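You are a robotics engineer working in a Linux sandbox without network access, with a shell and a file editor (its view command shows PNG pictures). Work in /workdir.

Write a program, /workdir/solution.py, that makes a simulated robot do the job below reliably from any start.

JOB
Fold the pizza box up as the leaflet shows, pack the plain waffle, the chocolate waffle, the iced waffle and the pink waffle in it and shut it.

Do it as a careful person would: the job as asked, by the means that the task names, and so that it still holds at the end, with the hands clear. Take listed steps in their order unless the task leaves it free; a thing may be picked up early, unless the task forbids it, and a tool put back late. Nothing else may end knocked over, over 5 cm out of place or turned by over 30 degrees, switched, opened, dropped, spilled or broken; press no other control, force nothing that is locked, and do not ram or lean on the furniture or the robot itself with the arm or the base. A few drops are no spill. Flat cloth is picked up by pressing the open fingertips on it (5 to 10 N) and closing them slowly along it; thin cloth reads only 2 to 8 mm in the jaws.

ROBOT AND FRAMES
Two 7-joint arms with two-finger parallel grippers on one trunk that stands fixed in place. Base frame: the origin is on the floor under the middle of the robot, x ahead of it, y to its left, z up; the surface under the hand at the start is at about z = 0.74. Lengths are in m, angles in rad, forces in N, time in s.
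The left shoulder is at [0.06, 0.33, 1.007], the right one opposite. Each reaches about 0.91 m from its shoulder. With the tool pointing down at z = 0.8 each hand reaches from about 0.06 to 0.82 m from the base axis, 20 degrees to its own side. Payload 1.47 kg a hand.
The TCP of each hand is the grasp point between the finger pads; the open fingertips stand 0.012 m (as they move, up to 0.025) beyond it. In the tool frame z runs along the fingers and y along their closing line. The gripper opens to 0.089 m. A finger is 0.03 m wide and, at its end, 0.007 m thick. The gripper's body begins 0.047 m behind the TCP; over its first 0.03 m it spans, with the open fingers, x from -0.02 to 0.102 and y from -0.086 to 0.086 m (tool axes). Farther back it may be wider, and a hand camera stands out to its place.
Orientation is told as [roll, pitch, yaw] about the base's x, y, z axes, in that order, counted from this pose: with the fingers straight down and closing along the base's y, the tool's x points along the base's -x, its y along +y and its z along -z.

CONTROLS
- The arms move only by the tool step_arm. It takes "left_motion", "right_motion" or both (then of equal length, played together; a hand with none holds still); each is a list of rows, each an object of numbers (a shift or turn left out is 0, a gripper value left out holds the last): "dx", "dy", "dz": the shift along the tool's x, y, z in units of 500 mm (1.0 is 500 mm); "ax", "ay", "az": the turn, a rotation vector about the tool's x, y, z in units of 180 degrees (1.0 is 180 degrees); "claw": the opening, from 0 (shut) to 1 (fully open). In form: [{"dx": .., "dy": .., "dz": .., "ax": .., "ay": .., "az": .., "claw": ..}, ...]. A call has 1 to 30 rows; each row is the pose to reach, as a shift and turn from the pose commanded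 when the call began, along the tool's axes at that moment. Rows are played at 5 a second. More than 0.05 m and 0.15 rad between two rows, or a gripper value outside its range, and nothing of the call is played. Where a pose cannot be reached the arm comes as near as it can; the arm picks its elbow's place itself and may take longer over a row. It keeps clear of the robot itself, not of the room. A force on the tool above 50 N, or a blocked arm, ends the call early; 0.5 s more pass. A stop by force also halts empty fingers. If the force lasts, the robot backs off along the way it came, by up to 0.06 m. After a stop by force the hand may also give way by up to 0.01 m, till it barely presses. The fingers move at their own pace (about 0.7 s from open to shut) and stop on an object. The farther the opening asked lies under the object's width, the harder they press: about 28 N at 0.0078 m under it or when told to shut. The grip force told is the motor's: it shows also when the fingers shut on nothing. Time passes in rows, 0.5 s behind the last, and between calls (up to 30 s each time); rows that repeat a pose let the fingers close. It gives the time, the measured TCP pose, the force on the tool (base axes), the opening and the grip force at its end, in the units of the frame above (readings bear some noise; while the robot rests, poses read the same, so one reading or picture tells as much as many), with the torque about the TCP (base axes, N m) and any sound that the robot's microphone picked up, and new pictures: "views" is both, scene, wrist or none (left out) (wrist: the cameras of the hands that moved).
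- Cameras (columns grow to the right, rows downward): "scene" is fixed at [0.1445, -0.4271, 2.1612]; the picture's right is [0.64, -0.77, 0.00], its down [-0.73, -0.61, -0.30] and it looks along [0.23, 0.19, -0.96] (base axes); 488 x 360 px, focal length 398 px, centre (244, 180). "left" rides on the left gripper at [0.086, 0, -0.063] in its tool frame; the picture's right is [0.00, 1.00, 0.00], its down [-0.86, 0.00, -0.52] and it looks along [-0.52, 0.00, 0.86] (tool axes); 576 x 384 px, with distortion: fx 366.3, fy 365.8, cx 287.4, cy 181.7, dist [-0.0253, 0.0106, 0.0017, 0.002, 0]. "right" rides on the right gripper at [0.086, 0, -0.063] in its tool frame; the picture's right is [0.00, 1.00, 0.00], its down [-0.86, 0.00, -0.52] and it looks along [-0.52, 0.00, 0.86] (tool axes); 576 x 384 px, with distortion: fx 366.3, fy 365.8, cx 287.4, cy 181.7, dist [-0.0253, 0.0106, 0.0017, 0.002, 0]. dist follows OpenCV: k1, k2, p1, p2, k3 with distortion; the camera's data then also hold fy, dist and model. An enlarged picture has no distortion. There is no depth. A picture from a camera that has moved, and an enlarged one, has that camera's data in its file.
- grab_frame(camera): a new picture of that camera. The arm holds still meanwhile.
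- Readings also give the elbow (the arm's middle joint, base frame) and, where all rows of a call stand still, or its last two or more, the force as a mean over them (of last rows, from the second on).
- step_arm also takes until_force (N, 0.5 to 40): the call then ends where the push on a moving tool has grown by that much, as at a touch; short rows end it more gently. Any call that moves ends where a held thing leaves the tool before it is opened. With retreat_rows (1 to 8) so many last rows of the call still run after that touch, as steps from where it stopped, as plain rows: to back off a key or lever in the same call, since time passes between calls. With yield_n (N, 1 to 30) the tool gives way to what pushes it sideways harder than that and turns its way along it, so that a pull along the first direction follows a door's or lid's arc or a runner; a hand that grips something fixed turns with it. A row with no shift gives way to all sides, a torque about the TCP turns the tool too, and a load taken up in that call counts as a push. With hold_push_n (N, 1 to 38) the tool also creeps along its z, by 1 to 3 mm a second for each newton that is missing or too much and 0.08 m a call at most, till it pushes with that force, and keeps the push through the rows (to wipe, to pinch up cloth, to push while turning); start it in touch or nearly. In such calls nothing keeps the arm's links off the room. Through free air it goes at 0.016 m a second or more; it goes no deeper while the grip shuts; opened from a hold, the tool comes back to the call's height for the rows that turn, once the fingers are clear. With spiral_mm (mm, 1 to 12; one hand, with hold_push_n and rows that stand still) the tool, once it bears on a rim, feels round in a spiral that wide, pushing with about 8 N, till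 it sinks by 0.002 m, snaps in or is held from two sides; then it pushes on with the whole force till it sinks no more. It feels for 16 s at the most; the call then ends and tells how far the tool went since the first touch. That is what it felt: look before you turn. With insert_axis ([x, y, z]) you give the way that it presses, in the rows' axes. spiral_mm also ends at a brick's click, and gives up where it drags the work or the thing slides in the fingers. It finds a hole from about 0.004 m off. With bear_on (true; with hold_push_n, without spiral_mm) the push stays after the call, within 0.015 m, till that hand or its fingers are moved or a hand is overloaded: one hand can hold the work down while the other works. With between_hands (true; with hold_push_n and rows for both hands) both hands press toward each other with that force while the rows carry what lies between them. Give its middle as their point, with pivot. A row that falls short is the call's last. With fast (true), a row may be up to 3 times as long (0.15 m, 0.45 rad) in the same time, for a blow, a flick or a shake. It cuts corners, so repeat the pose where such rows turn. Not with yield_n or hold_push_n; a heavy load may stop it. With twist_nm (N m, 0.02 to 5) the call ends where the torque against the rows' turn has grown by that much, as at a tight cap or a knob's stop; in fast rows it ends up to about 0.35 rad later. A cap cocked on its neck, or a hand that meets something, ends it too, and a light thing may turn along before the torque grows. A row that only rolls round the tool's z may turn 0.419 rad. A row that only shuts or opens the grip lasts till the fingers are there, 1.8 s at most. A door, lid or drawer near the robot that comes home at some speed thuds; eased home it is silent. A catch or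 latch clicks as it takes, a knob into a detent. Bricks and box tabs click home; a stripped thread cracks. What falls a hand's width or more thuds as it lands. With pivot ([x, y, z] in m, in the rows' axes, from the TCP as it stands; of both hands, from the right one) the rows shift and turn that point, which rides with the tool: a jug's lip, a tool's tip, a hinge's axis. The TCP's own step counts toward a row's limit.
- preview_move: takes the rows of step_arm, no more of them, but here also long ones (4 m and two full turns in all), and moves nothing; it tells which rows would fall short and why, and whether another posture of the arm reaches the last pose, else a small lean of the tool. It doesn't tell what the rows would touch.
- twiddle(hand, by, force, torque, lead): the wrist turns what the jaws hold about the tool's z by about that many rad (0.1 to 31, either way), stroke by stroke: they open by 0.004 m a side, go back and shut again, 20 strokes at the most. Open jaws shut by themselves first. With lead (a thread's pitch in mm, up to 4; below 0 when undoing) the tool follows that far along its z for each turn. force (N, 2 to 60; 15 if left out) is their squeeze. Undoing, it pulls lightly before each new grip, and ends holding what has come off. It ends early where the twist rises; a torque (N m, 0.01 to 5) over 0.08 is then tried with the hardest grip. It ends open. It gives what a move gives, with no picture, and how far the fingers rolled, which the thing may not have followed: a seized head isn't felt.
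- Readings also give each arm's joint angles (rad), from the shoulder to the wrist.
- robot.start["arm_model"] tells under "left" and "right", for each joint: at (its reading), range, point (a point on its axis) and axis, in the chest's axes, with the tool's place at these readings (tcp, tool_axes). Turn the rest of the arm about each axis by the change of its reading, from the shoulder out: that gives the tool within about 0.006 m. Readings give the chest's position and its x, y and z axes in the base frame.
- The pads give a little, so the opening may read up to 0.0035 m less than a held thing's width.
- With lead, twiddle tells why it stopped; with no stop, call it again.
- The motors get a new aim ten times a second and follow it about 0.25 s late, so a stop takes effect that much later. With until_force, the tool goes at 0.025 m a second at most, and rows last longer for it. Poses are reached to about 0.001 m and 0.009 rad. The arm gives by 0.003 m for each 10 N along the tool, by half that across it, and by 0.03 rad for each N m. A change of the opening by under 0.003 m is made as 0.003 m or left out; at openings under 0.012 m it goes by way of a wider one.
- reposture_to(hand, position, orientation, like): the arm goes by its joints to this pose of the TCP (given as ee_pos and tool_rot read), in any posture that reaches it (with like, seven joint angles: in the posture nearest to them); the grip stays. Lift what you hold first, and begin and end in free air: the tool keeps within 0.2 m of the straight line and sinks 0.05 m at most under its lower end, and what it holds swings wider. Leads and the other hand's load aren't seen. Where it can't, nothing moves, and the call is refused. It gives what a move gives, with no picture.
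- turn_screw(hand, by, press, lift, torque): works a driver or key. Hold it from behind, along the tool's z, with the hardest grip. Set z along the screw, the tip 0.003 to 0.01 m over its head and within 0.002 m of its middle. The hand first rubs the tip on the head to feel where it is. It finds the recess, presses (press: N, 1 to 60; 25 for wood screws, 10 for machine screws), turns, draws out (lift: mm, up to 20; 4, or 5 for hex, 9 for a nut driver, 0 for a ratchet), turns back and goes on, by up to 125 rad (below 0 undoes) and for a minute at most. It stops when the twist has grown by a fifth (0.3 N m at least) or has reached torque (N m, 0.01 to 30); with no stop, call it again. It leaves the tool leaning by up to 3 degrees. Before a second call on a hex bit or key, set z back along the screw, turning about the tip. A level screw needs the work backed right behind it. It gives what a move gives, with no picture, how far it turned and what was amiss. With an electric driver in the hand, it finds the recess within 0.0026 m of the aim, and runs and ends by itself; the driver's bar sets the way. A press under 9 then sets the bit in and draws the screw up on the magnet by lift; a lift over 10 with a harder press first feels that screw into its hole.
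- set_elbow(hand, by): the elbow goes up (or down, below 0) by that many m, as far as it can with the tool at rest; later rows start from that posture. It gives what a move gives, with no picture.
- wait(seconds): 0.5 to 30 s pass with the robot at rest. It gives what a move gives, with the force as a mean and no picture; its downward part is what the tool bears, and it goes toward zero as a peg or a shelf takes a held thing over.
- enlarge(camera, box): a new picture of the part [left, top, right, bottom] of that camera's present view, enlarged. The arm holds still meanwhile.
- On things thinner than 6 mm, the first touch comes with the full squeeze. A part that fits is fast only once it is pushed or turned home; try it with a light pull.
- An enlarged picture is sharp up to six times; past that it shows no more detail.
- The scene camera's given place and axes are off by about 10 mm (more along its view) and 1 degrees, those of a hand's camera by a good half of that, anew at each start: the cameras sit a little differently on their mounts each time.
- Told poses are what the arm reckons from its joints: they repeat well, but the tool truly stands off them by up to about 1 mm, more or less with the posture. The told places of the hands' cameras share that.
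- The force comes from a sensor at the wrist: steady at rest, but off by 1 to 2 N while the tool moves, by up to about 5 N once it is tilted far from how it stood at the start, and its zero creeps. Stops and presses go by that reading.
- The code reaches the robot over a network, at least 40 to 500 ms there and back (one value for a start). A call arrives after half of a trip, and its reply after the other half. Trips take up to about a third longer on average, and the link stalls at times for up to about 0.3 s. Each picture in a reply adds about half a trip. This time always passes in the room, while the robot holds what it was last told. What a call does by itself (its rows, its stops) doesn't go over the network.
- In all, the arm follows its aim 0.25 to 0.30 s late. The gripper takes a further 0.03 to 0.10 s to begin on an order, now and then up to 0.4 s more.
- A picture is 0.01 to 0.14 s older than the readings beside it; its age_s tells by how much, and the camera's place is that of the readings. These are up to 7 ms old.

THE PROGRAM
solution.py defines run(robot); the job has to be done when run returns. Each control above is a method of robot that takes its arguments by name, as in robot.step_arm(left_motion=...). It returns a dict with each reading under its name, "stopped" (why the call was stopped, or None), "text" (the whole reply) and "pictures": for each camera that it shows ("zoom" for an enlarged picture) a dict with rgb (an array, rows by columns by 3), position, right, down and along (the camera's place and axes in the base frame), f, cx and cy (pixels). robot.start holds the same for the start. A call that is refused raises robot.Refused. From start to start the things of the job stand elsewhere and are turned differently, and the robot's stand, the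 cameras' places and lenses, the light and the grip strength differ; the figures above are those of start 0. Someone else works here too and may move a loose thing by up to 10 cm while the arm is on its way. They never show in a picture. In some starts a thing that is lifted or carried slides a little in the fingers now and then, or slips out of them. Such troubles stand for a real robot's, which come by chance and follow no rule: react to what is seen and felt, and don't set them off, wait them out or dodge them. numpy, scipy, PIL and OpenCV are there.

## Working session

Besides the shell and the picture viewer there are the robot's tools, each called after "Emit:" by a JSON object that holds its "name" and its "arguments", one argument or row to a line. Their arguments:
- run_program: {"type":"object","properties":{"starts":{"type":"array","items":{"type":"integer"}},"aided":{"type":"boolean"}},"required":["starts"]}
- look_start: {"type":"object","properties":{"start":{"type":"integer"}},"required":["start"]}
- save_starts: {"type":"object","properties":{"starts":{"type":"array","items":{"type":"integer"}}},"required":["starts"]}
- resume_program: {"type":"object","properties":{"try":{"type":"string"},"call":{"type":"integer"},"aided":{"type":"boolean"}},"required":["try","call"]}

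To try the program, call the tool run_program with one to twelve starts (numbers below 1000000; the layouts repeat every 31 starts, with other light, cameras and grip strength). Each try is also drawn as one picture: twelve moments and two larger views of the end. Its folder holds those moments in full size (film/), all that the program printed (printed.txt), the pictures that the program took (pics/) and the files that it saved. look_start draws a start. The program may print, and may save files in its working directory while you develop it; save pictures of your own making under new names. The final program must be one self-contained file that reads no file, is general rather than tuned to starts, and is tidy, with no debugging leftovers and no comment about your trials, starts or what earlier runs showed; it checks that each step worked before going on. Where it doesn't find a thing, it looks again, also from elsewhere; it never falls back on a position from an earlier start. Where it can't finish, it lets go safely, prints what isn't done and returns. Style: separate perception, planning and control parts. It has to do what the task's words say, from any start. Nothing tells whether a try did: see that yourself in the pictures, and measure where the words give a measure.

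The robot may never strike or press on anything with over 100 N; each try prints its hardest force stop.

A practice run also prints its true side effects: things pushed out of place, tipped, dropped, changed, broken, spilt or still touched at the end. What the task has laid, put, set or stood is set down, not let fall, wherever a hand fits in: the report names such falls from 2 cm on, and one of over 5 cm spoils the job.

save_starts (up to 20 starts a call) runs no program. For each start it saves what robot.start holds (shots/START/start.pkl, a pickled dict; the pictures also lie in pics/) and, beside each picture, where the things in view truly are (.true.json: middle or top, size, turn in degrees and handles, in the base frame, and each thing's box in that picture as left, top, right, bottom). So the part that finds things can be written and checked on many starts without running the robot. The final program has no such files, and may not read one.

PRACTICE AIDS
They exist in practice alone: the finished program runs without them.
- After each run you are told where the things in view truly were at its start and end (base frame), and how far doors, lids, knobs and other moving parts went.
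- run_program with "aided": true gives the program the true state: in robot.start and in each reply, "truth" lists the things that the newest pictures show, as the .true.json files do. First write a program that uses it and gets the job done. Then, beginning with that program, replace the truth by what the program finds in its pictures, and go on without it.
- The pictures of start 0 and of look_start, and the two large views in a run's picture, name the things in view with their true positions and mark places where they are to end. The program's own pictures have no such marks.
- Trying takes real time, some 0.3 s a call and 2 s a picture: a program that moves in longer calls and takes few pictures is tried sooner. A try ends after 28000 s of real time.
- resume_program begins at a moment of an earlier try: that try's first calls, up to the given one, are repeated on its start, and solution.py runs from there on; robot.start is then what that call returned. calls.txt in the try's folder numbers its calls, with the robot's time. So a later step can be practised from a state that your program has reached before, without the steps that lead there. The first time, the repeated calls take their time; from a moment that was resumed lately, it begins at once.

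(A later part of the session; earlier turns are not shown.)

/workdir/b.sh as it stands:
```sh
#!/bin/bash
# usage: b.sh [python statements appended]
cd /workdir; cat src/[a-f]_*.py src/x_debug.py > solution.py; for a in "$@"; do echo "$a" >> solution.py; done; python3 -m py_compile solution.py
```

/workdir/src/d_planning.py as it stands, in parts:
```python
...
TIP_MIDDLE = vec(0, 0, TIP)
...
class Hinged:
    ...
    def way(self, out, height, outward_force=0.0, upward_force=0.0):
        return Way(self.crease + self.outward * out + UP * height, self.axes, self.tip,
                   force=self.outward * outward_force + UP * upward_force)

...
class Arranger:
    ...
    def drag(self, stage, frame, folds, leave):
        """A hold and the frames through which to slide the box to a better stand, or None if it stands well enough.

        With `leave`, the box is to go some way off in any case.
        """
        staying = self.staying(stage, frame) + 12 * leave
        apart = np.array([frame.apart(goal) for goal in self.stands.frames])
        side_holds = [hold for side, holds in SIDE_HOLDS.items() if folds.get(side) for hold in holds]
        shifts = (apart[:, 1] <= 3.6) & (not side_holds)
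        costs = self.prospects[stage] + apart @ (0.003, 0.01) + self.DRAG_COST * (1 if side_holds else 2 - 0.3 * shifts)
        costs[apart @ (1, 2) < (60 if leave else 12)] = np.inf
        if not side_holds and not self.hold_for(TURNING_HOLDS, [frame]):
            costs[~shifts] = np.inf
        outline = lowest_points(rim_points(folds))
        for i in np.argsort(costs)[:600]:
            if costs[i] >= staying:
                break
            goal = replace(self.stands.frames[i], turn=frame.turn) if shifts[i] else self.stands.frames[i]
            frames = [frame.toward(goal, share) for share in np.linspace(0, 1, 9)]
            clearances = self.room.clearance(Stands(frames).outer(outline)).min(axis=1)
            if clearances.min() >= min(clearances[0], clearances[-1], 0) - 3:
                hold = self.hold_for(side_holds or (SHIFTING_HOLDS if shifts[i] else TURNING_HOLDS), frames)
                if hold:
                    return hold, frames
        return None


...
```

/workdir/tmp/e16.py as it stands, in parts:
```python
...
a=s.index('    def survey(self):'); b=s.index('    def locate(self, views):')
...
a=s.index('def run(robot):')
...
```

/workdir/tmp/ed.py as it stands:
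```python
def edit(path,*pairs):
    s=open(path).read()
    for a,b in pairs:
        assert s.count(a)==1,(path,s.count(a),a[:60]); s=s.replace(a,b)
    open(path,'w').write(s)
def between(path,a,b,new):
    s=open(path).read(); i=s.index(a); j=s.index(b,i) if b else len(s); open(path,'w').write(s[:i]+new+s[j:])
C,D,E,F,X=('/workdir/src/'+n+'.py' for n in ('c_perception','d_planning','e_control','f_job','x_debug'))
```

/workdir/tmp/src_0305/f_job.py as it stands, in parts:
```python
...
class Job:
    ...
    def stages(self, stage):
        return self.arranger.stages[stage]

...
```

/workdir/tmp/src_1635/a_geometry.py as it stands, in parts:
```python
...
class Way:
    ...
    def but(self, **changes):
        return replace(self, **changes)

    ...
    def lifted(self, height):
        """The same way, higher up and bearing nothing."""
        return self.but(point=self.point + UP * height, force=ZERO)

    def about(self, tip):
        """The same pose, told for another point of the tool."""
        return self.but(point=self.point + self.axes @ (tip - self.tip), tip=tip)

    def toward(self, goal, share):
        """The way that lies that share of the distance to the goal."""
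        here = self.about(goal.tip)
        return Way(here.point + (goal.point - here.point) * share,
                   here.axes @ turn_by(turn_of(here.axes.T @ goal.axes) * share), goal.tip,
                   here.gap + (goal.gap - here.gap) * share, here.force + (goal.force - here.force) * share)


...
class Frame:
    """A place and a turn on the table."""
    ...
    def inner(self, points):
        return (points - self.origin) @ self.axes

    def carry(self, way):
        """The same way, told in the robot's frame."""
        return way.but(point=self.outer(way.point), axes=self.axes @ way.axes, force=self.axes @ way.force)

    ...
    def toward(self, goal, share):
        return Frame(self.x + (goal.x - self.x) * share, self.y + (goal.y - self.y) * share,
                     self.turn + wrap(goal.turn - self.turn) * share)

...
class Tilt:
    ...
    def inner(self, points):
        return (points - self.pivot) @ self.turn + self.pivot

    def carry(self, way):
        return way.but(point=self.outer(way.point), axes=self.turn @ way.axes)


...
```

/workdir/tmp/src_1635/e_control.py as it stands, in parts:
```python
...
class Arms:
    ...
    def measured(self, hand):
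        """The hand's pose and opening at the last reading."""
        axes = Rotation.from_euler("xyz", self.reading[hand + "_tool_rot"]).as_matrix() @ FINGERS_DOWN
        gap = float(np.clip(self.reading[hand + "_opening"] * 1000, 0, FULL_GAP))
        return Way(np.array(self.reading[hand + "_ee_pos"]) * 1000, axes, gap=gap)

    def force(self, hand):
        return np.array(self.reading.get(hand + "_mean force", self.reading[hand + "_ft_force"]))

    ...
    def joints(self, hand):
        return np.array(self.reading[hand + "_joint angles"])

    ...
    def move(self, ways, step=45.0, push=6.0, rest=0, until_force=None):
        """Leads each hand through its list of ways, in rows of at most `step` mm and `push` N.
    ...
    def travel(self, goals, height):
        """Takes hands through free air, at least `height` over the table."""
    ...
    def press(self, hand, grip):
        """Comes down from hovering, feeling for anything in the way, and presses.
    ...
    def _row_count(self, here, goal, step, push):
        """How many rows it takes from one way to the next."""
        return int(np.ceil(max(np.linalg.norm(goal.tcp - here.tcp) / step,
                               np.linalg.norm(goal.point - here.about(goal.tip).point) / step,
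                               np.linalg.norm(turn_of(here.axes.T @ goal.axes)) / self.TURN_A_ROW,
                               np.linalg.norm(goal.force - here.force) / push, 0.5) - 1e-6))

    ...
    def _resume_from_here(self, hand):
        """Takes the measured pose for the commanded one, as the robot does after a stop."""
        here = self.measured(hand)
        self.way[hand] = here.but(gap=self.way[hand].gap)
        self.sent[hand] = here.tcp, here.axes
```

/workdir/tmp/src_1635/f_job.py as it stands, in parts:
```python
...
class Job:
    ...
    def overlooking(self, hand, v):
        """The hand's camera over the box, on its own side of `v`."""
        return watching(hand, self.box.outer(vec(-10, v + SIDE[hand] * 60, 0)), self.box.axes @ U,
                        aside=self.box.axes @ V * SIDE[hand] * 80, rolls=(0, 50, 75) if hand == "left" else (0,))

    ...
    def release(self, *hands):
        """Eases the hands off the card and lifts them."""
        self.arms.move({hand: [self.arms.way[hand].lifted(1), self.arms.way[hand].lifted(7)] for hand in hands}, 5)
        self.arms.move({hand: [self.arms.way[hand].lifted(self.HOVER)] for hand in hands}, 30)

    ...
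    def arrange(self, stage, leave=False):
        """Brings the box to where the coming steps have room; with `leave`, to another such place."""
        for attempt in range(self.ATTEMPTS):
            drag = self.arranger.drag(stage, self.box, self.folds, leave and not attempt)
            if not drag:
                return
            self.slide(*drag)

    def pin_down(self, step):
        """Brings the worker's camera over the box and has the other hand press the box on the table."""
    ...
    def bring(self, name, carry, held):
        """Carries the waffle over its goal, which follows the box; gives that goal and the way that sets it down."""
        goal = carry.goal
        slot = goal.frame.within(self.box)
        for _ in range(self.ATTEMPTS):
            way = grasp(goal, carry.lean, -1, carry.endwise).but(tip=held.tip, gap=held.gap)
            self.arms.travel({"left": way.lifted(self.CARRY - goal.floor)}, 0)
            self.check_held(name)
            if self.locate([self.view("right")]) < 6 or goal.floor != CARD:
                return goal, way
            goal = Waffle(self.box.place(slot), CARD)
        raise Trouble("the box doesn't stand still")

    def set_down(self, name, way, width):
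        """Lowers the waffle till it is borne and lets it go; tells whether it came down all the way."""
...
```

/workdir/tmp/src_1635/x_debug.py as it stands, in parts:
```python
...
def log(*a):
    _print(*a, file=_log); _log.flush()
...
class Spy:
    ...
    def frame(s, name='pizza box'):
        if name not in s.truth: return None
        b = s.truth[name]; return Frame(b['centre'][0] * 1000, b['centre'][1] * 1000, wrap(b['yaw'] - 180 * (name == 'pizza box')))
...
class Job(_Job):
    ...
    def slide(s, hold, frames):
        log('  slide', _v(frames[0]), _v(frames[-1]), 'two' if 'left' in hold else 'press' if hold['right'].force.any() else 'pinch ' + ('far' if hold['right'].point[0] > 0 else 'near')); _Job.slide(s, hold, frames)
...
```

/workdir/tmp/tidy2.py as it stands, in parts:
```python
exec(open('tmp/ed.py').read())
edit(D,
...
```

```bash
cd /workdir && cat > tmp/t_meet.py <<'E'
RESUME='/workdir/runs/107_start1210/state_1.pkl'
def TEST(job):
    job.box=Frame(530.3,-259.7,7.1); a=job.arms
    a._resume_from_here('right')
    step=job.arranger.stages[1][0]
    np.set_printoptions(precision=2)
    def show(t): 
        m=a.measured('right'); log(t, 'tip', job.box.inner(m.about(TIP_MIDDLE).point), 'aim', job.box.inner(a.sent['right'][0]+a.sent['right'][1]@TIP_MIDDLE), 'F', a.force('right'), 'T', a.reading['right_ft_torque'], a.joints('right'), a.reading['right_elbow'])
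    ways=[job.box.carry(w) for w in step.strokes[0].ways['right']]
    job.travel(right=ways[0]); show('hover'); a.move({'right':ways},30); show('down')
    ways=[job.box.carry(w) for w in step.strokes[1].ways['right']]
    here=a.way['right']
    for w in ways:
        n=a._row_count(here,w,4,3)
        for k in range(n):
            a.move({'right':[here.toward(w,(k+1)/n)]},4,push=3.1); show(f'row {k}')
        here=w
    log(a.reading['text'][:1500])
E
./b.sh "$(cat tmp/t_meet.py)"
```

```text
(no output)
```

Emit:
{"name": "resume_program", "arguments": {
  "try": "107_start1210",
  "call": 133,
  "aided": true
}}

```text
start 1210: the program ran to its end; ended at 304 s after 15 calls; force stops 0; side effects: picnic is still touched; picnic right side is still touched; picture: runs/108_start1210/film.png
truly, at the start (base frame, m): pizza box middle [0.472, -0.236, 0.741], turned -166.0 degrees; plain waffle middle [0.605, 0.126, 0.757], turned 36.0 degrees; pizza box inside top [0.472, -0.237, 0.743], turned -166.0 degrees; chocolate waffle middle [0.531, 0.078, 0.757], turned 31.0 degrees; iced waffle middle [0.537, 0.23, 0.757], turned 29.0 degrees; pink waffle middle [0.463, 0.182, 0.757], turned 35.0 degrees; pizza box leaflet middle [0.783, -0.3, 0.873], turned -79.0 degrees; waffle board middle [0.534, 0.154, 0.744], turned 33.0 degrees; pizza box left side middle [0.594, -0.206, 0.741], turned to 0.0 degrees (shut 90.0, open 0.0); pizza box left back ear middle [0.624, -0.332, 0.741], turned to 0.0 degrees (shut 90.0, open 0.0); pizza box left front ear middle [0.562, -0.077, 0.741], turned to -0.0 degrees (shut 90.0, open 0.0); pizza box back wall middle [0.503, -0.363, 0.741], turned to -0.0 degrees (shut 90.0, open 0.0); pizza box front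 wall middle [0.441, -0.108, 0.741], turned to -0.0 degrees (shut 90.0, open 0.0); pizza box left lid wing middle [0.646, -0.46, 0.741], turned to 0.0 degrees (shut 90.0, open 0.0); pizza box wall top middle [0.434, -0.082, 0.741], turned to 0.0 degrees (shut 90.0, open 0.0); pizza box inner wall middle [0.428, -0.056, 0.741], turned to 0.0 degrees (shut 90.0, open 0.0)
truly, at the end (base frame, m): pizza box middle [0.532, -0.258, 0.741], turned -173.0 degrees; plain waffle middle [0.605, 0.126, 0.757], turned 36.0 degrees; pizza box inside top [0.532, -0.26, 0.743], turned -173.0 degrees; chocolate waffle middle [0.531, 0.078, 0.757], turned 31.0 degrees; iced waffle middle [0.537, 0.23, 0.757], turned 29.0 degrees; pink waffle middle [0.463, 0.182, 0.757], turned 35.0 degrees; pizza box right side middle [0.408, -0.275, 0.742], turned to 0.3 degrees (shut 90.0, open 0.0); pizza box front wall middle [0.515, -0.129, 0.742], turned to 0.0 degrees (shut 90.0, open 0.0); pizza box wall top middle [0.512, -0.102, 0.742], turned to -0.0 degrees (shut 90.0, open 0.0); pizza box right front ear middle [0.391, -0.143, 0.742], turned to 0.0 degrees (shut 90.0, open 0.0); pizza box left side middle [0.634, -0.245, 0.766], turned to 87.4 degrees (shut 90.0, open 0.0); pizza box inner wall middle [0.508, -0.075, 0.742], turned to -0.0 degrees (shut 90.0, open 0.0); pizza box left front ear middle [0.636, -0.118, 0.765], turned to -39.1 degrees (shut 90.0, open 0.0); pizza box right back ear middle [0.424, -0.404, 0.742], turned to 0.2 degrees (shut 90.0, open 0.0); pizza box back wall middle [0.549, -0.388, 0.742], turned to 0.0 degrees (shut 90.0, open 0.0); pizza box left back ear middle [0.667, -0.366, 0.765], turned to -39.2 degrees (shut 90.0, open 0.0)
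truly, parts that move: pizza box left side turns from 90 (shut) to 0 (open) degrees: 0 at the start, 0 to 161.3 on the way, 87.4 at the end; pizza box left back ear turns from 90 (shut) to 0 (open) degrees: 0 at the start, -78.9 to 0.1 on the way, -39.2 at the end; pizza box left front ear turns from 90 (shut) to 0 (open) degrees: -0 at the start, -78.9 to -0 on the way, -39.1 at the end; pizza box back wall turns from 90 (shut) to 0 (open) degrees: -0 at the start, -0 to -0 on the way, 0 at the end; pizza box front wall turns from 90 (shut) to 0 (open) degrees: -0 at the start, -0 to -0 on the way, 0 at the end; pizza box left lid wing turns from 90 (shut) to 0 (open) degrees: 0 at the start, 0 to 0 on the way, 0 at the end; pizza box wall top turns from 90 (shut) to 0 (open) degrees: 0 at the start, 0 to 0 on the way, -0 at the end; pizza box inner wall turns from 90 (shut) to 0 (open) degrees: 0 at the start, 0 to 0 on the way, -0 at the end
```

```bash
cd /workdir && cat $(ls -d runs/108*)/log.txt | cut -c1-260 | head -60
```

```text
hover tip [-171.79   24.27   69.8 ] aim [-171.2    24.     69.73] F [ 0.  -0.1 -0.5] T [0.02, -0.01, -0.01] [-0.55 -0.48  0.86  2.79  0.54  0.74 -0.28] [-0.01, -0.2409, 1.2823]
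down tip [-172.35   24.44    4.7 ] aim [-171.2    24.      4.73] F [ 0.1 -0.2 -0.3] T [0.04, 0.01, 0.0] [-0.72 -0.17  1.05  2.84  0.38  0.4  -0.15] [0.073, -0.28, 1.2998]
row 0 tip [-171.95   24.39    2.9 ] aim [-171.2    24.      2.23] F [ 0.  -0.3 -0.2] T [0.06, -0.01, -0.01] [-0.74 -0.15  1.06  2.84  0.36  0.39 -0.14] [0.0761, -0.283, 1.3001]
row 1 tip [-171.91   24.29   -0.1 ] aim [-171.2    24.     -0.27] F [ 0.  -0.2 -0.2] T [0.05, -0.01, 0.0] [-0.76 -0.14  1.08  2.84  0.33  0.37 -0.12] [0.0811, -0.2862, 1.3011]
row 0 tip [-172.32   24.24   -0.6 ] aim [-172.01   23.98   -1.58] F [ 0.3  0.4 -0.3] T [-0.03, 0.03, 0.0] [-0.76 -0.13  1.08  2.84  0.33  0.37 -0.12] [0.0811, -0.2862, 1.3011]
row 1 tip [-172.54   24.34   -0.9 ] aim [-172.82   23.97   -2.88] F [-0.6  1.1  5.1] T [0.08, 0.1, -0.01] [-0.77 -0.13  1.08  2.83  0.31  0.38 -0.11] [0.083, -0.288, 1.3009]
row 0 tip [-170.1    24.32   -0.9 ] aim [-168.74   24.01   -2.52] F [-1.8 -0.7  3.6] T [0.01, 0.07, 0.01] [-0.79 -0.11  1.09  2.83  0.27  0.38 -0.08] [0.087, -0.2909, 1.3011]
row 1 tip [-165.95   24.18   -0.7 ] aim [-164.65   24.05   -2.15] F [-3.3 -1.1  5.6] T [0.01, 0.16, 0.0] [-0.81 -0.1   1.1   2.82  0.24  0.37 -0.05] [0.0901, -0.2939, 1.3011]
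row 0 tip [-164.55   24.31   -0.6 ] aim [-162.96   24.1    -1.59] F [-2.8 -1.1  4.6] T [0.04, 0.14, 0.02] [-0.81 -0.09  1.11  2.82  0.23  0.37 -0.05] [0.091, -0.2953, 1.301]
row 1 tip [-164.6    24.31   -0.6 ] aim [-161.27   24.15   -1.02] F [-3.8 -1.2  2.5] T [0.04, 0.1, 0.0] [-0.81 -0.09  1.11  2.81  0.23  0.37 -0.05] [0.091, -0.2953, 1.301]
row 2 tip [-164.49   24.39   -0.6 ] aim [-159.59   24.2    -0.46] F [-8.2 -1.6  6.5] T [0.02, 0.27, -0.01] [-0.81 -0.09  1.11  2.82  0.23  0.36 -0.04] [0.091, -0.2953, 1.301]
row 0 tip [-164.49   24.35   -0.6 ] aim [-157.64   24.26    0.37] F [-10.6  -1.4   5.4] T [0.02, 0.31, -0.02] [-0.82 -0.09  1.11  2.81  0.22  0.37 -0.04] [0.0919, -0.2949, 1.301]
row 1 tip [-164.46   24.38   -0.6 ] aim [-155.7    24.32    1.19] F [-13.2  -1.8   4.9] T [0.01, 0.36, -0.01] [-0.81 -0.09  1.1   2.82  0.24  0.36 -0.06] [0.0919, -0.296, 1.3011]
row 2 tip [-164.34   24.27   -0.6 ] aim [-153.75   24.38    2.02] F [-15.   -3.3   2.6] T [0.0, 0.37, -0.04] [-0.81 -0.09  1.1   2.81  0.23  0.36 -0.05] [0.0919, -0.296, 1.3011]
row 3 tip [-162.42   24.58   -0.7 ] aim [-151.81   24.43    2.85] F [-13.3  -3.1   2. ] T [0.02, 0.3, -0.03] [-0.82 -0.09  1.11  2.81  0.22  0.35 -0.04] [0.0929, -0.2959, 1.301]
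time_s: 303.6
left_ee_pos: [0.5241, -0.1998, 0.7648]
left_tool_rot: [0.623, 0.004, -3.009]
left_ft_force: [2.7, -0.5, 28.8]
left_ft_torque: [0.14, -0.05, 0.0]
left_opening: 0.0
left_grasp_force: 22.7
left_joint angles: [0.443, 0.892, 0.45, 1.637, 0.37, 0.213, 0.445]
left_elbow: [0.2831, 0.199, 1.1542]
right_ee_pos: [0.3656, -0.2554, 0.7646]
right_tool_rot: [0.002, 0.019, -3.014]
right_ft_force: [-13.3, -3.1, 2.0]
right_ft_torque: [0.02, 0.3, -0.03]
right_opening: 0.0
right_grasp_force: 21.9
right_joint angles: [-0.817, -0.087, 1.108, 2.815, 0.216, 0.354, -0.04]
right_elbow: [0.0929, -0.2959, 1.301]
right joints allow a turn about the tool's z of: [3.84, -3.142]
chest position: [-0.0008, 0.0001, 1.0074]
chest axes: [[1.0, 0.0, 0.0007], [0.0, 1.0, -0.0002], [-0.0007, 0.0002, 1.0]]
end 303.6 fF=-39 fB=-39
```

```bash
cd /workdir && cat > tmp/t_meet.py <<'E'
RESUME='/workdir/runs/107_start1210/state_1.pkl'
def TEST(job):
    job.box=Frame(530.3,-259.7,7.1); a=job.arms
    a._resume_from_here('right'); a._resume_from_here('left')
    step=job.arranger.stages[1][0]
    np.set_printoptions(precision=2)
    def show(t): 
        m=a.measured('right'); log(t, 'tip', job.box.inner(m.about(TIP_MIDDLE).point), 'F', a.force('right'), 'L', a.force('left'), a.joints('right'), a.reading['right_elbow'], a.reading['time_s'])
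    sa=SPY.robot.step_arm
    for trial in range(4):
        a.move({'left':[job.box.carry(step.grip).lifted(20)]},10)
        grip=a.press('left',job.box.carry(step.grip))
        ways=[job.box.carry(w) for w in step.strokes[0].ways['right']]
        job.travel(right=ways[0]); show('hover'); a.move({'right':ways},30); show('down')
        ways=[job.box.carry(w) for w in step.strokes[1].ways['right']]
        W={'right':ways}
        if trial!=1: W['left']=[grip.but(force=grip.force-0.65*w.force*(1,1,0)) for w in ways]
        try:
            a.move(W,4 if trial<2 else 2,push=3 if trial<2 else 1.5,rest=1); show('met')
        except Trouble as t:
            show('stopped'); log(a.reading['text'][:1200])
        a.move({'right':[ways[0].lifted(0), ways[0].lifted(70)]},20)
        job.travel(right=job.overlooking('right',50))
E
./b.sh "$(cat tmp/t_meet.py)"
```

```text
(no output)
```

Emit:
{"name": "resume_program", "arguments": {
  "try": "107_start1210",
  "call": 133,
  "aided": true
}}

```text
start 1210: the program ran to its end; ended at 291 s after 2 calls; force stops 0; side effects: picnic is still touched; picture: runs/109_start1210/film.png
truly, at the start (base frame, m): pizza box middle [0.472, -0.236, 0.741], turned -166.0 degrees; plain waffle middle [0.605, 0.126, 0.757], turned 36.0 degrees; pizza box inside top [0.472, -0.237, 0.743], turned -166.0 degrees; chocolate waffle middle [0.531, 0.078, 0.757], turned 31.0 degrees; iced waffle middle [0.537, 0.23, 0.757], turned 29.0 degrees; pink waffle middle [0.463, 0.182, 0.757], turned 35.0 degrees; pizza box leaflet middle [0.783, -0.3, 0.873], turned -79.0 degrees; waffle board middle [0.534, 0.154, 0.744], turned 33.0 degrees; pizza box left side middle [0.594, -0.206, 0.741], turned to 0.0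 degrees (shut 90.0, open 0.0); pizza box left back ear middle [0.624, -0.332, 0.741], turned to 0.0 degrees (shut 90.0, open 0.0); pizza box left front ear middle [0.562, -0.077, 0.741], turned to -0.0 degrees (shut 90.0, open 0.0); pizza box back wall middle [0.503, -0.363, 0.741], turned to -0.0 degrees (shut 90.0, open 0.0); pizza box front wall middle [0.441, -0.108, 0.741], turned to -0.0 degrees (shut 90.0, open 0.0); pizza box left lid wing middle [0.646, -0.46, 0.741], turned to 0.0 degrees (shut 90.0, open 0.0); pizza box wall top middle [0.434, -0.082, 0.741], turned to 0.0 degrees (shut 90.0, open 0.0); pizza box inner wall middle [0.428, -0.056, 0.741], turned to 0.0 degrees (shut 90.0, open 0.0)
truly, at the end (base frame, m): pizza box middle [0.526, -0.255, 0.741], turned -173.0 degrees; plain waffle middle [0.605, 0.126, 0.757], turned 36.0 degrees; pizza box inside top [0.526, -0.257, 0.743], turned -173.0 degrees; chocolate waffle middle [0.531, 0.078, 0.757], turned 31.0 degrees; pink waffle middle [0.463, 0.182, 0.757], turned 35.0 degrees; pizza box front wall middle [0.509, -0.126, 0.742], turned to 0.0 degrees (shut 90.0, open 0.0); pizza box wall top middle [0.506, -0.098, 0.742], turned to -0.0 degrees (shut 90.0, open 0.0); pizza box left side middle [0.627, -0.243, 0.766], turned to 87.4 degrees (shut 90.0, open 0.0); pizza box inner wall middle [0.503, -0.072, 0.742], turned to -0.0 degrees (shut 90.0, open 0.0); pizza box left front ear middle [0.63, -0.115, 0.765], turned to -39.1 degrees (shut 90.0, open 0.0); pizza box right side middle [0.401, -0.271, 0.742], turned to 0.0 degrees (shut 90.0, open 0.0); pizza box right front ear middle [0.385, -0.139, 0.742], turned to 0.0 degrees (shut 90.0, open 0.0); pizza box back wall middle [0.542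, -0.385, 0.741], turned to 0.0 degrees (shut 90.0, open 0.0); pizza box left back ear middle [0.66, -0.364, 0.765], turned to -39.2 degrees (shut 90.0, open 0.0); pizza box right back ear middle [0.417, -0.4, 0.742], turned to 0.2 degrees (shut 90.0, open 0.0); pizza box leaflet middle [0.783, -0.3, 0.873], turned -79.0 degrees
truly, parts that move: pizza box left side turns from 90 (shut) to 0 (open) degrees: 0 at the start, 0 to 87.4 on the way, 87.4 at the end; pizza box left back ear turns from 90 (shut) to 0 (open) degrees: 0 at the start, -39.2 to 0 on the way, -39.2 at the end; pizza box left front ear turns from 90 (shut) to 0 (open) degrees: -0 at the start, -39.1 to -0 on the way, -39.1 at the end; pizza box back wall turns from 90 (shut) to 0 (open) degrees: -0 at the start, -0 to -0 on the way, 0 at the end; pizza box front wall turns from 90 (shut) to 0 (open) degrees: -0 at the start, -0 to -0 on the way, 0 at the end; pizza box left lid wing turns from 90 (shut) to 0 (open) degrees: 0 at the start, 0 to 0 on the way, 0 at the end; pizza box wall top turns from 90 (shut) to 0 (open) degrees: 0 at the start, 0 to 0 on the way, -0 at the end; pizza box inner wall turns from 90 (shut) to 0 (open) degrees: 0 at the start, 0 to 0 on the way, -0 at the end
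```

```bash
cd /workdir && cat $(ls -d runs/109*)/log.txt | cut -c1-260 | head -70
```

```text
Traceback (most recent call last):
  File "solution.py", line 2337, in run
    if TEST: return TEST(job)
                    ~~~~^^^^^
  File "solution.py", line 2356, in TEST
    grip=a.press('left',job.box.carry(step.grip))
  File "solution.py", line 2283, in _p
    g = _press(s, hand, grip)
  File "solution.py", line 1668, in press
    raise Trouble("something is in the way of the hand")
<run_path>.Trouble: something is in the way of the hand

end 290.6 fF=-39 fB=-39
```

```bash
cd /workdir && cat > tmp/t_meet.py <<'E'
RESUME='/workdir/runs/107_start1210/state_1.pkl'
def TEST(job):
    job.box=Frame(530.3,-259.5,7.2); a=job.arms
    a._resume_from_here('right'); a._resume_from_here('left')
    step=job.arranger.stages[1][0]
    np.set_printoptions(precision=2)
    def show(t): 
        m=a.measured('right'); log(t, 'tip', job.box.inner(m.about(TIP_MIDDLE).point), 'F', a.force('right'), 'L', a.force('left'), a.joints('right'), a.reading['right_elbow'], a.reading['time_s'])
    for trial in range(4):
        grip=job.pin_down(step)
        ways=[job.box.carry(w) for w in step.strokes[0].ways['right']]
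        job.travel(right=ways[0]); show('hover'); a.move({'right':ways},30); show('down')
        ways=[job.box.carry(w) for w in step.strokes[1].ways['right']]
        W={'right':ways}
        if trial!=1: W['left']=[grip.but(force=grip.force-0.65*w.force*(1,1,0)) for w in ways]
        try:
            a.move(W,4 if trial<2 else 2,push=3 if trial<2 else 1.5,rest=1); show('met')
        except Trouble as t:
            show('stopped'); log(a.reading['text'][:1200])
        a.move({'right':[ways[0].lifted(0), ways[0].lifted(70)]},20)
        job.release('left')
E
./b.sh "$(cat tmp/t_meet.py)"
```

```text
(no output)
```

Emit:
{"name": "resume_program", "arguments": {
  "try": "107_start1210",
  "call": 126,
  "aided": true
}}

```text
start 1210: the program ran to its end; ended at 380 s after 52 calls; force stops 0; side effects: none; picture: runs/110_start1210/film.png
truly, at the start (base frame, m): pizza box middle [0.472, -0.236, 0.741], turned -166.0 degrees; plain waffle middle [0.605, 0.126, 0.757], turned 36.0 degrees; pizza box inside top [0.472, -0.237, 0.743], turned -166.0 degrees; chocolate waffle middle [0.531, 0.078, 0.757], turned 31.0 degrees; iced waffle middle [0.537, 0.23, 0.757], turned 29.0 degrees; pink waffle middle [0.463, 0.182, 0.757], turned 35.0 degrees; pizza box leaflet middle [0.783, -0.3, 0.873], turned -79.0 degrees; waffle board middle [0.534, 0.154, 0.744], turned 33.0 degrees; pizza box left side middle [0.594, -0.206, 0.741], turned to 0.0 degrees (shut 90.0, open 0.0); pizza box left back ear middle [0.624, -0.332, 0.741], turned to 0.0 degrees (shut 90.0, open 0.0); pizza box left front ear middle [0.562, -0.077, 0.741], turned to -0.0 degrees (shut 90.0, open 0.0); pizza box back wall middle [0.503, -0.363, 0.741], turned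 to -0.0 degrees (shut 90.0, open 0.0); pizza box front wall middle [0.441, -0.108, 0.741], turned to -0.0 degrees (shut 90.0, open 0.0); pizza box left lid wing middle [0.646, -0.46, 0.741], turned to 0.0 degrees (shut 90.0, open 0.0); pizza box wall top middle [0.434, -0.082, 0.741], turned to 0.0 degrees (shut 90.0, open 0.0); pizza box inner wall middle [0.428, -0.056, 0.741], turned to 0.0 degrees (shut 90.0, open 0.0)
truly, at the end (base frame, m): pizza box middle [0.528, -0.26, 0.742], turned -173.0 degrees; plain waffle middle [0.605, 0.126, 0.757], turned 36.0 degrees; chocolate waffle middle [0.531, 0.078, 0.757], turned 31.0 degrees; iced waffle middle [0.537, 0.23, 0.757], turned 29.0 degrees; pink waffle middle [0.463, 0.182, 0.757], turned 35.0 degrees; pizza box right side middle [0.404, -0.276, 0.742], turned to 1.3 degrees (shut 90.0, open 0.0); pizza box front wall middle [0.511, -0.131, 0.742], turned to 0.1 degrees (shut 90.0, open 0.0); pizza box left side middle [0.63, -0.247, 0.766], turned to 87.3 degrees (shut 90.0, open 0.0); pizza box wall top middle [0.508, -0.103, 0.742], turned to -0.0 degrees (shut 90.0, open 0.0); pizza box right front ear middle [0.387, -0.145, 0.742], turned to 0.0 degrees (shut 90.0, open 0.0); pizza box left front ear middle [0.632, -0.12, 0.765], turned to -39.1 degrees (shut 90.0, open 0.0); pizza box inner wall middle [0.504, -0.077, 0.742], turned to -0.0 degrees (shut 90.0, open 0.0); pizza box right back ear middle [0.421, -0.406, 0.742], turned to 0.2 degrees (shut 90.0, open 0.0); pizza box back wall middle [0.545, -0.39, 0.741], turned to -0.0 degrees (shut 90.0, open 0.0); pizza box left back ear middle [0.663, -0.368, 0.765], turned to -39.2 degrees (shut 90.0, open 0.0); pizza box leaflet middle [0.783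, -0.3, 0.873], turned -79.0 degrees
truly, parts that move: pizza box left side turns from 90 (shut) to 0 (open) degrees: 0 at the start, 0 to 161.3 on the way, 87.3 at the end; pizza box left back ear turns from 90 (shut) to 0 (open) degrees: 0 at the start, -78.9 to 0.1 on the way, -39.2 at the end; pizza box left front ear turns from 90 (shut) to 0 (open) degrees: -0 at the start, -78.9 to -0 on the way, -39.1 at the end; pizza box back wall turns from 90 (shut) to 0 (open) degrees: -0 at the start, -0 to -0 on the way, -0 at the end; pizza box front wall turns from 90 (shut) to 0 (open) degrees: -0 at the start, -0 to 0.1 on the way, 0.1 at the end; pizza box left lid wing turns from 90 (shut) to 0 (open) degrees: 0 at the start, 0 to 0 on the way, 0 at the end; pizza box wall top turns from 90 (shut) to 0 (open) degrees: 0 at the start, 0 to 0 on the way, -0 at the end; pizza box inner wall turns from 90 (shut) to 0 (open) degrees: 0 at the start, 0 to 0 on the way, -0 at the end
```

```bash
cd /workdir && cat $(ls -d runs/110*)/log.txt | cut -c1-260 | head -70
```

```text
  #68 fit right [ 530.1  -259.45    7.15] agr 0.68 err [ 0.04 -0.46  0.15]
  #72 press left 28 -> 27.8 dz 0.6 [ 0.03 -0.45 28.76]
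  #73 fit right [ 530.09 -259.79    7.15] agr 0.59 err [-0.01 -0.79  0.15]
hover tip [-171.67   24.44   70.3 ] F [-0.2 -0.2 -0.2] L [-0.1 -0.2 29. ] [-0.55 -0.48  0.86  2.78  0.53  0.75 -0.28] [-0.0089, -0.2411, 1.2831] 290.9
down tip [-171.3   25.     5.2] F [ 0.   0.  -0.1] L [ 0.  -0.3 28.8] [-0.73 -0.17  1.06  2.83  0.36  0.41 -0.14] [0.0729, -0.281, 1.3] 292.4
met tip [-164.45   24.64   -0.9 ] F [-18.6  -3.5   4. ] L [11.3  1.4 26.9] [-0.81 -0.09  1.1   2.81  0.23  0.37 -0.05] [0.092, -0.295, 1.3011] 295.9
  #81 fit right [ 528.27 -260.04    7.17] agr 0.68 err [ 0.27 -0.08  0.17]
  #85 press left 28 -> 27.7 dz 0.5 [-0.28 -0.45 29.21]
  #86 fit right [ 528.79 -260.06    7.18] agr 0.60 err [ 0.77 -0.15  0.18]
hover tip [-171.56   24.95   70.2 ] F [ 0.  -0.1 -0.2] L [ 0.  -0.6 29. ] [-0.54 -0.49  0.85  2.79  0.55  0.75 -0.28] [-0.0119, -0.2411, 1.282] 315.2
down tip [-171.66   24.54    5.7 ] F [ 0.  -0.1 -0.2] L [-0.6  0.1 29.5] [-0.72 -0.18  1.05  2.84  0.39  0.41 -0.16] [0.0701, -0.2788, 1.3] 316.7
met tip [-160.83   24.52   -0.09] F [-10.8  -2.8  -1.1] L [ 4.  -2.  27.5] [-0.81 -0.1   1.1   2.82  0.24  0.35 -0.05] [0.0909, -0.294, 1.3011] 320.1
  #94 fit right [ 531.38 -260.02    7.59] agr 0.68 err [ 0.24 -1.06 -0.41]
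  #98 press left 28 -> 29.2 dz 0.5 [ 0.89 -1.39 29.67]
  #99 fit right [ 531.15 -259.56    7.59] agr 0.57 err [ 0.07 -0.57 -0.41]
hover tip [-172.28   24.41   70.4 ] F [-0.5 -0.2 -0.2] L [ 1.5 -2.5 29.1] [-0.55 -0.48  0.86  2.78  0.54  0.75 -0.29] [-0.0091, -0.2409, 1.2828] 339.0
down tip [-171.92   24.86    5.3 ] F [-0.1 -0.2 -0.2] L [ 0.9 -1.6 29.7] [-0.73 -0.17  1.06  2.83  0.37  0.4  -0.15] [0.0729, -0.2799, 1.2999] 340.5
met tip [-164.08   24.6    -0.5 ] F [-16.5  -2.7   1.5] L [11.8  0.  26.1] [-0.82 -0.09  1.11  2.81  0.22  0.36 -0.05] [0.0919, -0.296, 1.3011] 345.8
  #107 fit right [ 529.86 -259.99    7.58] agr 0.70 err [-0.28 -0.96 -0.42]
  #111 press left 28 -> 26.7 dz 0.5 [ 0.36 -0.54 27.83]
  #112 fit right [ 529.85 -259.96    7.58] agr 0.60 err [-0.28 -0.93 -0.42]
hover tip [-170.72   24.18   70.8 ] F [ 0.  -0.2 -0.3] L [ 0.8 -1.6 27.3] [-0.56 -0.48  0.86  2.78  0.55  0.75 -0.3 ] [-0.0082, -0.2409, 1.283] 367.4
down tip [-171.72   24.41    5.2 ] F [ 0.  -0.3 -0.4] L [ 0.4 -1.3 27.8] [-0.77 -0.18  1.1   2.83  0.41  0.41 -0.18] [0.0709, -0.2751, 1.2989] 368.9
met tip [-164.25   24.19   -0.7 ] F [-18.8  -3.1   3.2] L [12.6  0.8 26.3] [-0.87 -0.11  1.16  2.81  0.27  0.37 -0.09] [0.0901, -0.2908, 1.301] 374.2
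end 379.9 fF=-39 fB=-39
```

```bash
cd /workdir && cat > tmp/e1.py <<'E'
exec(open('tmp/ed.py').read())
edit(D,('''        With `leave`, the box is to go some way off in any case.
        """
        staying = self.staying(stage, frame) + 12 * leave
        apart = np.array([frame.apart(goal) for goal in self.stands.frames])
''','''        A near miss of a stand counts as that stand. With `leave`, the box is to go some way off in any case.
        """
        apart = np.array([frame.apart(goal) for goal in self.stands.frames])
        staying = min([self.staying(stage, frame), *self.prospects[stage][(apart < (3, 1)).all(axis=1)]]) + 12 * leave
'''))
edit(F,('''        for attempt in range(self.ATTEMPTS):
            drag = self.arranger.drag(stage, self.box, self.folds, leave and not attempt)
            if not drag:
                return
            self.slide(*drag)
''','''        for _ in range(self.ATTEMPTS):
            drag = self.arranger.drag(stage, self.box, self.folds, leave)
            if not drag:
                return
            hold, frames = drag
            self.slide(hold, frames)
            if leave and self.box.apart(frames[-1])[0] < 6:
                return
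            leave = False
'''))
E
python3 tmp/e1.py; awk 'length>120' src/[a-f]_*.py; grep -n "== 12" -A60 runs/107_start1232/log.txt | grep -v "fit right\|drift\|gap" | cut -c1-190 | head -50; grep -n "agr 0.0\|agr 0.1" -B2 -A3 runs/107_start1234/log.txt | cut -c1-170 | head -40
```

```text
128:== 12 call 296 t=640 FL=48
130-  #300 spot plain [453. 317.   0.] 8.0 in box [141.  416.9] err [1. 1. 1.] [0.454, 0.318, 0.757] 0
131-  #300 spot chocolate [540. 312. 175.] 8.0 in box [224.1 390.5] err [1.  0.1 1. ] [0.541, 0.312, 0.757] 0
132-  #300 spot iced [444. 193. 172.] 8.0 in box [101.6 298.9] err [1.  0.1 0. ] [0.445, 0.193, 0.757] 0
133-  #300 spot pink [532. 186. 178.] 8.0 in box [185.1 270.4] err [-0.  1.  0.] [0.532, 0.187, 0.757] 0
135-  #304 spot plain [453. 318.   0.] 8.0 in box [141.5 417.6] err [1. 0. 1.] [0.454, 0.318, 0.757] 0
136-  take plain 0 -1 False [44.  34.5  0. ]
140-  #316 spot plain [454.4 -76.3 104. ] 3.0 in box [45.2 34.3] err [-0.6  0.5  0. ] [0.454, -0.077, 0.752] 0
142-  #320 spot chocolate [542. 312. 174.] 8.0 in box [225.8 390.6] err [-1.  -0.1  0. ] [0.541, 0.312, 0.757] 0
143-  take chocolate 0 -1 False [-44.  -38.5   0. ]
147-  #332 spot chocolate [ 387.6 -170.5  105. ] 3.0 in box [-42.9 -39.1] err [ 0.4 -0.7  1. ] [0.387, -0.171, 0.752] 0
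149-  #336 spot iced [444. 193. 172.] 8.0 in box [101.4 298.9] err [1.  0.1 0. ] [0.445, 0.193, 0.757] 0
150-  take iced 0 1 False [-44.   34.5   0. ]
154-  #348 spot iced [369.4 -99.2 285. ] 3.0 in box [-42.8  33.1] err [0.3 0.4 1. ] [0.369, -0.099, 0.752] 0
156-  #352 spot pink [532. 187. 178.] 8.0 in box [185.4 270.5] err [0. 0. 0.] [0.532, 0.187, 0.757] 0
157-  take pink 0 1 False [ 44.  -38.5   0. ]
161-  #364 spot pink [ 471.4 -148.4  284. ] 3.0 in box [ 43.8 -39.8] err [0.5 0.3 0. ] [0.471, -0.148, 0.752] 0
162-  #367 spot chocolate [ 413.7 -162.9  105. ] 3.0 in box [-15.7 -39.7] err [  1.4 -27.8   1. ] [0.387, -0.171, 0.752] 0
163-  #367 spot iced [368.1 -98.6 284. ] 3.0 in box [-44.   33.9] err [-0.6 -0.8  0. ] [0.369, -0.099, 0.752] 0
164-  #367 spot pink [ 470.1 -148.6  284. ] 3.0 in box [ 42.5 -39.7] err [ 0.4 -1.1  0. ] [0.471, -0.148, 0.752] 0
165-  #367 spot plain [453.5 -77.5 105. ] 3.0 in box [44.  33.3] err [ 0.4 -0.6  1. ] [0.454, -0.077, 0.752] 0
166-== 13 call 367 t=773 FL=48
167-  #370 fit left+right [ 417.5 -121.9   14. ] agr 0.37 err [-2.4  0.7 -0. ] [91.4 91.  88. ]
168-  #370 fit left+right [ 418.1 -121.3   14.4] agr 0.50 err [-1.6  1.1  0.4] [25.1  1.8 44.1]
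169-  #370 fit left+right [ 417.8 -122.4   14.2] agr 0.46 err [-2.2  0.2  0.2] [92.8 84.9 65.8]
170-  #370 fit left+right [ 417.6 -121.1   14.2] agr 0.22 err [-2.2  1.4  0.2] [90.8 87.  30.2]
171-  #370 fit left+right [ 417.5 -121.3   14.4] agr 0.46 err [-2.2  1.3  0.4] [92.  85.8 44.4]
172-  #370 fit left+right [ 417.  -119.    14.4] agr 0.15 err [-2.2  3.6  0.4] [88.4 63.5 47. ]
173-  #370 fit left+right [ 416.7 -117.7   13.7] agr 0.07 err [-2.2  5.  -0.3] [85.6 43.  47. ]
174-  #370 fit left+right [ 418.1 -122.5   13.8] agr 0.22 err [-2.   0.  -0.2] [70. 20. 47.]
175-  #370 fit left+right [ 417.6 -121.8   14.1] agr 0.37 err [-2.3  0.8  0.1] [50.  5. 47.]
176-  #370 fit left+right [ 418.  -121.3   14.4] agr 0.50 err [-1.8  1.1  0.4] [22.   5.5 43.2]
177-  opening 153.1 44 BW=27 fW=98 nW=96 FL=48
179-  play shut form 0 margin [18.7]
180-    #374 [0. 0. 0.] [ 1. -0.  0.] [-0.  1.  0.] [ 0.8 -1.6 -0.4] nW=96 FL=48
181-    #376 [0. 0. 0.] [-0.  0. -0.] [ 1. -0.  0.] [ 0.8 -1.6 -0.4] fW=98 FL=48
182-    #377 [0. 0. 0.] [-0. -0. -0.] [ 1. -0.  0.] [ 1.8  2.2 -0.4] LID=6 fW=98 nW=96 FL=48
183-    #378 [-0. -1.  1.] [-0. -1.  2.] [ 1. -0.  0.] [ 1.8  2.2 -0.4] BW=90 LID=59 FL=48
184-    #379 [0. 0. 0.] [ 1. -0.  0.] [-0. -0.  2.] [ 1.   3.4 -0.4] BW=90 LID=58 fW=98 nW=96 FL=48
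185-    #380 [0. 0. 0.] [ 0. -1. -0.] [-0. -1.  1.] [ 1.   3.4 -0.4] BW=90 LID=58 fW=98 nW=96 FL=48
186-    #381 [0. 0. 0.] [ 0. -1.  0.] [ 0.  0. -0.] [ 1.   3.4 -0.4] BW=90 LID=63 fW=98 nW=96 FL=48
187-    #382 [0. 0. 0.] [-1.  0. -0.] [ 0. -1.  1.] [ 1.   3.4 -0.4] BW=90 LID=63 fW=98 nW=96 FL=48
188-    #383 [0. 0. 0.] [-0.  0.  0.] [ 1. -1.  1.] [ 1.   3.4 -0.4] BW=90 LID=70 FL=48
6-  #40 press left 14 -> 14.5 dz -0.2 [-0.6  0.7 14.9]
7-  #44 press right 14 -> 14.7 dz 1.3 [ 0.2 -0.7 14.5]
8:  #52 fit right [ 519.1 -121.8   13.4] agr 0.04 err [-90.5 -16.1  22.4]
9-  #53 fit right [ 610.8 -119.9   -9. ] agr 0.94 err [-0.2  0.  -0. ]
10-  #55 fit right [ 610.6 -120.2   -9. ] agr 0.84 err [-0.4 -0.2 -0. ]
11-  #59 press left 28 -> 27.8 dz -0.7 [-0.  -0.  27.4]
--
172-  #373 fit left+right [533.6 -21.7   0.5] agr 0.20 err [-1.4  1.3  0.5] [93.2 85.3 30.2]
173-  #373 fit left+right [533.5 -22.1   0.4] agr 0.47 err [-1.5  0.9  0.4] [82.9 92.5 65. ]
174:  #373 fit left+right [533.5 -21.8   0.5] agr 0.15 err [-1.5  1.2  0.5] [93.8 65.3 46.9]
175-  #373 fit left+right [533.5 -22.    0.4] agr 0.23 err [-1.5  1.   0.4] [92.6 42.  47. ]
176-  #373 fit left+right [533.6 -22.1   0.5] agr 0.25 err [-1.4  0.9  0.5] [69.4 19.8 47. ]
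177-  #373 fit left+right [533.9 -22.1   0.7] agr 0.48 err [-1.1  0.9  0.7] [28.7 -2.2 46.4]
```

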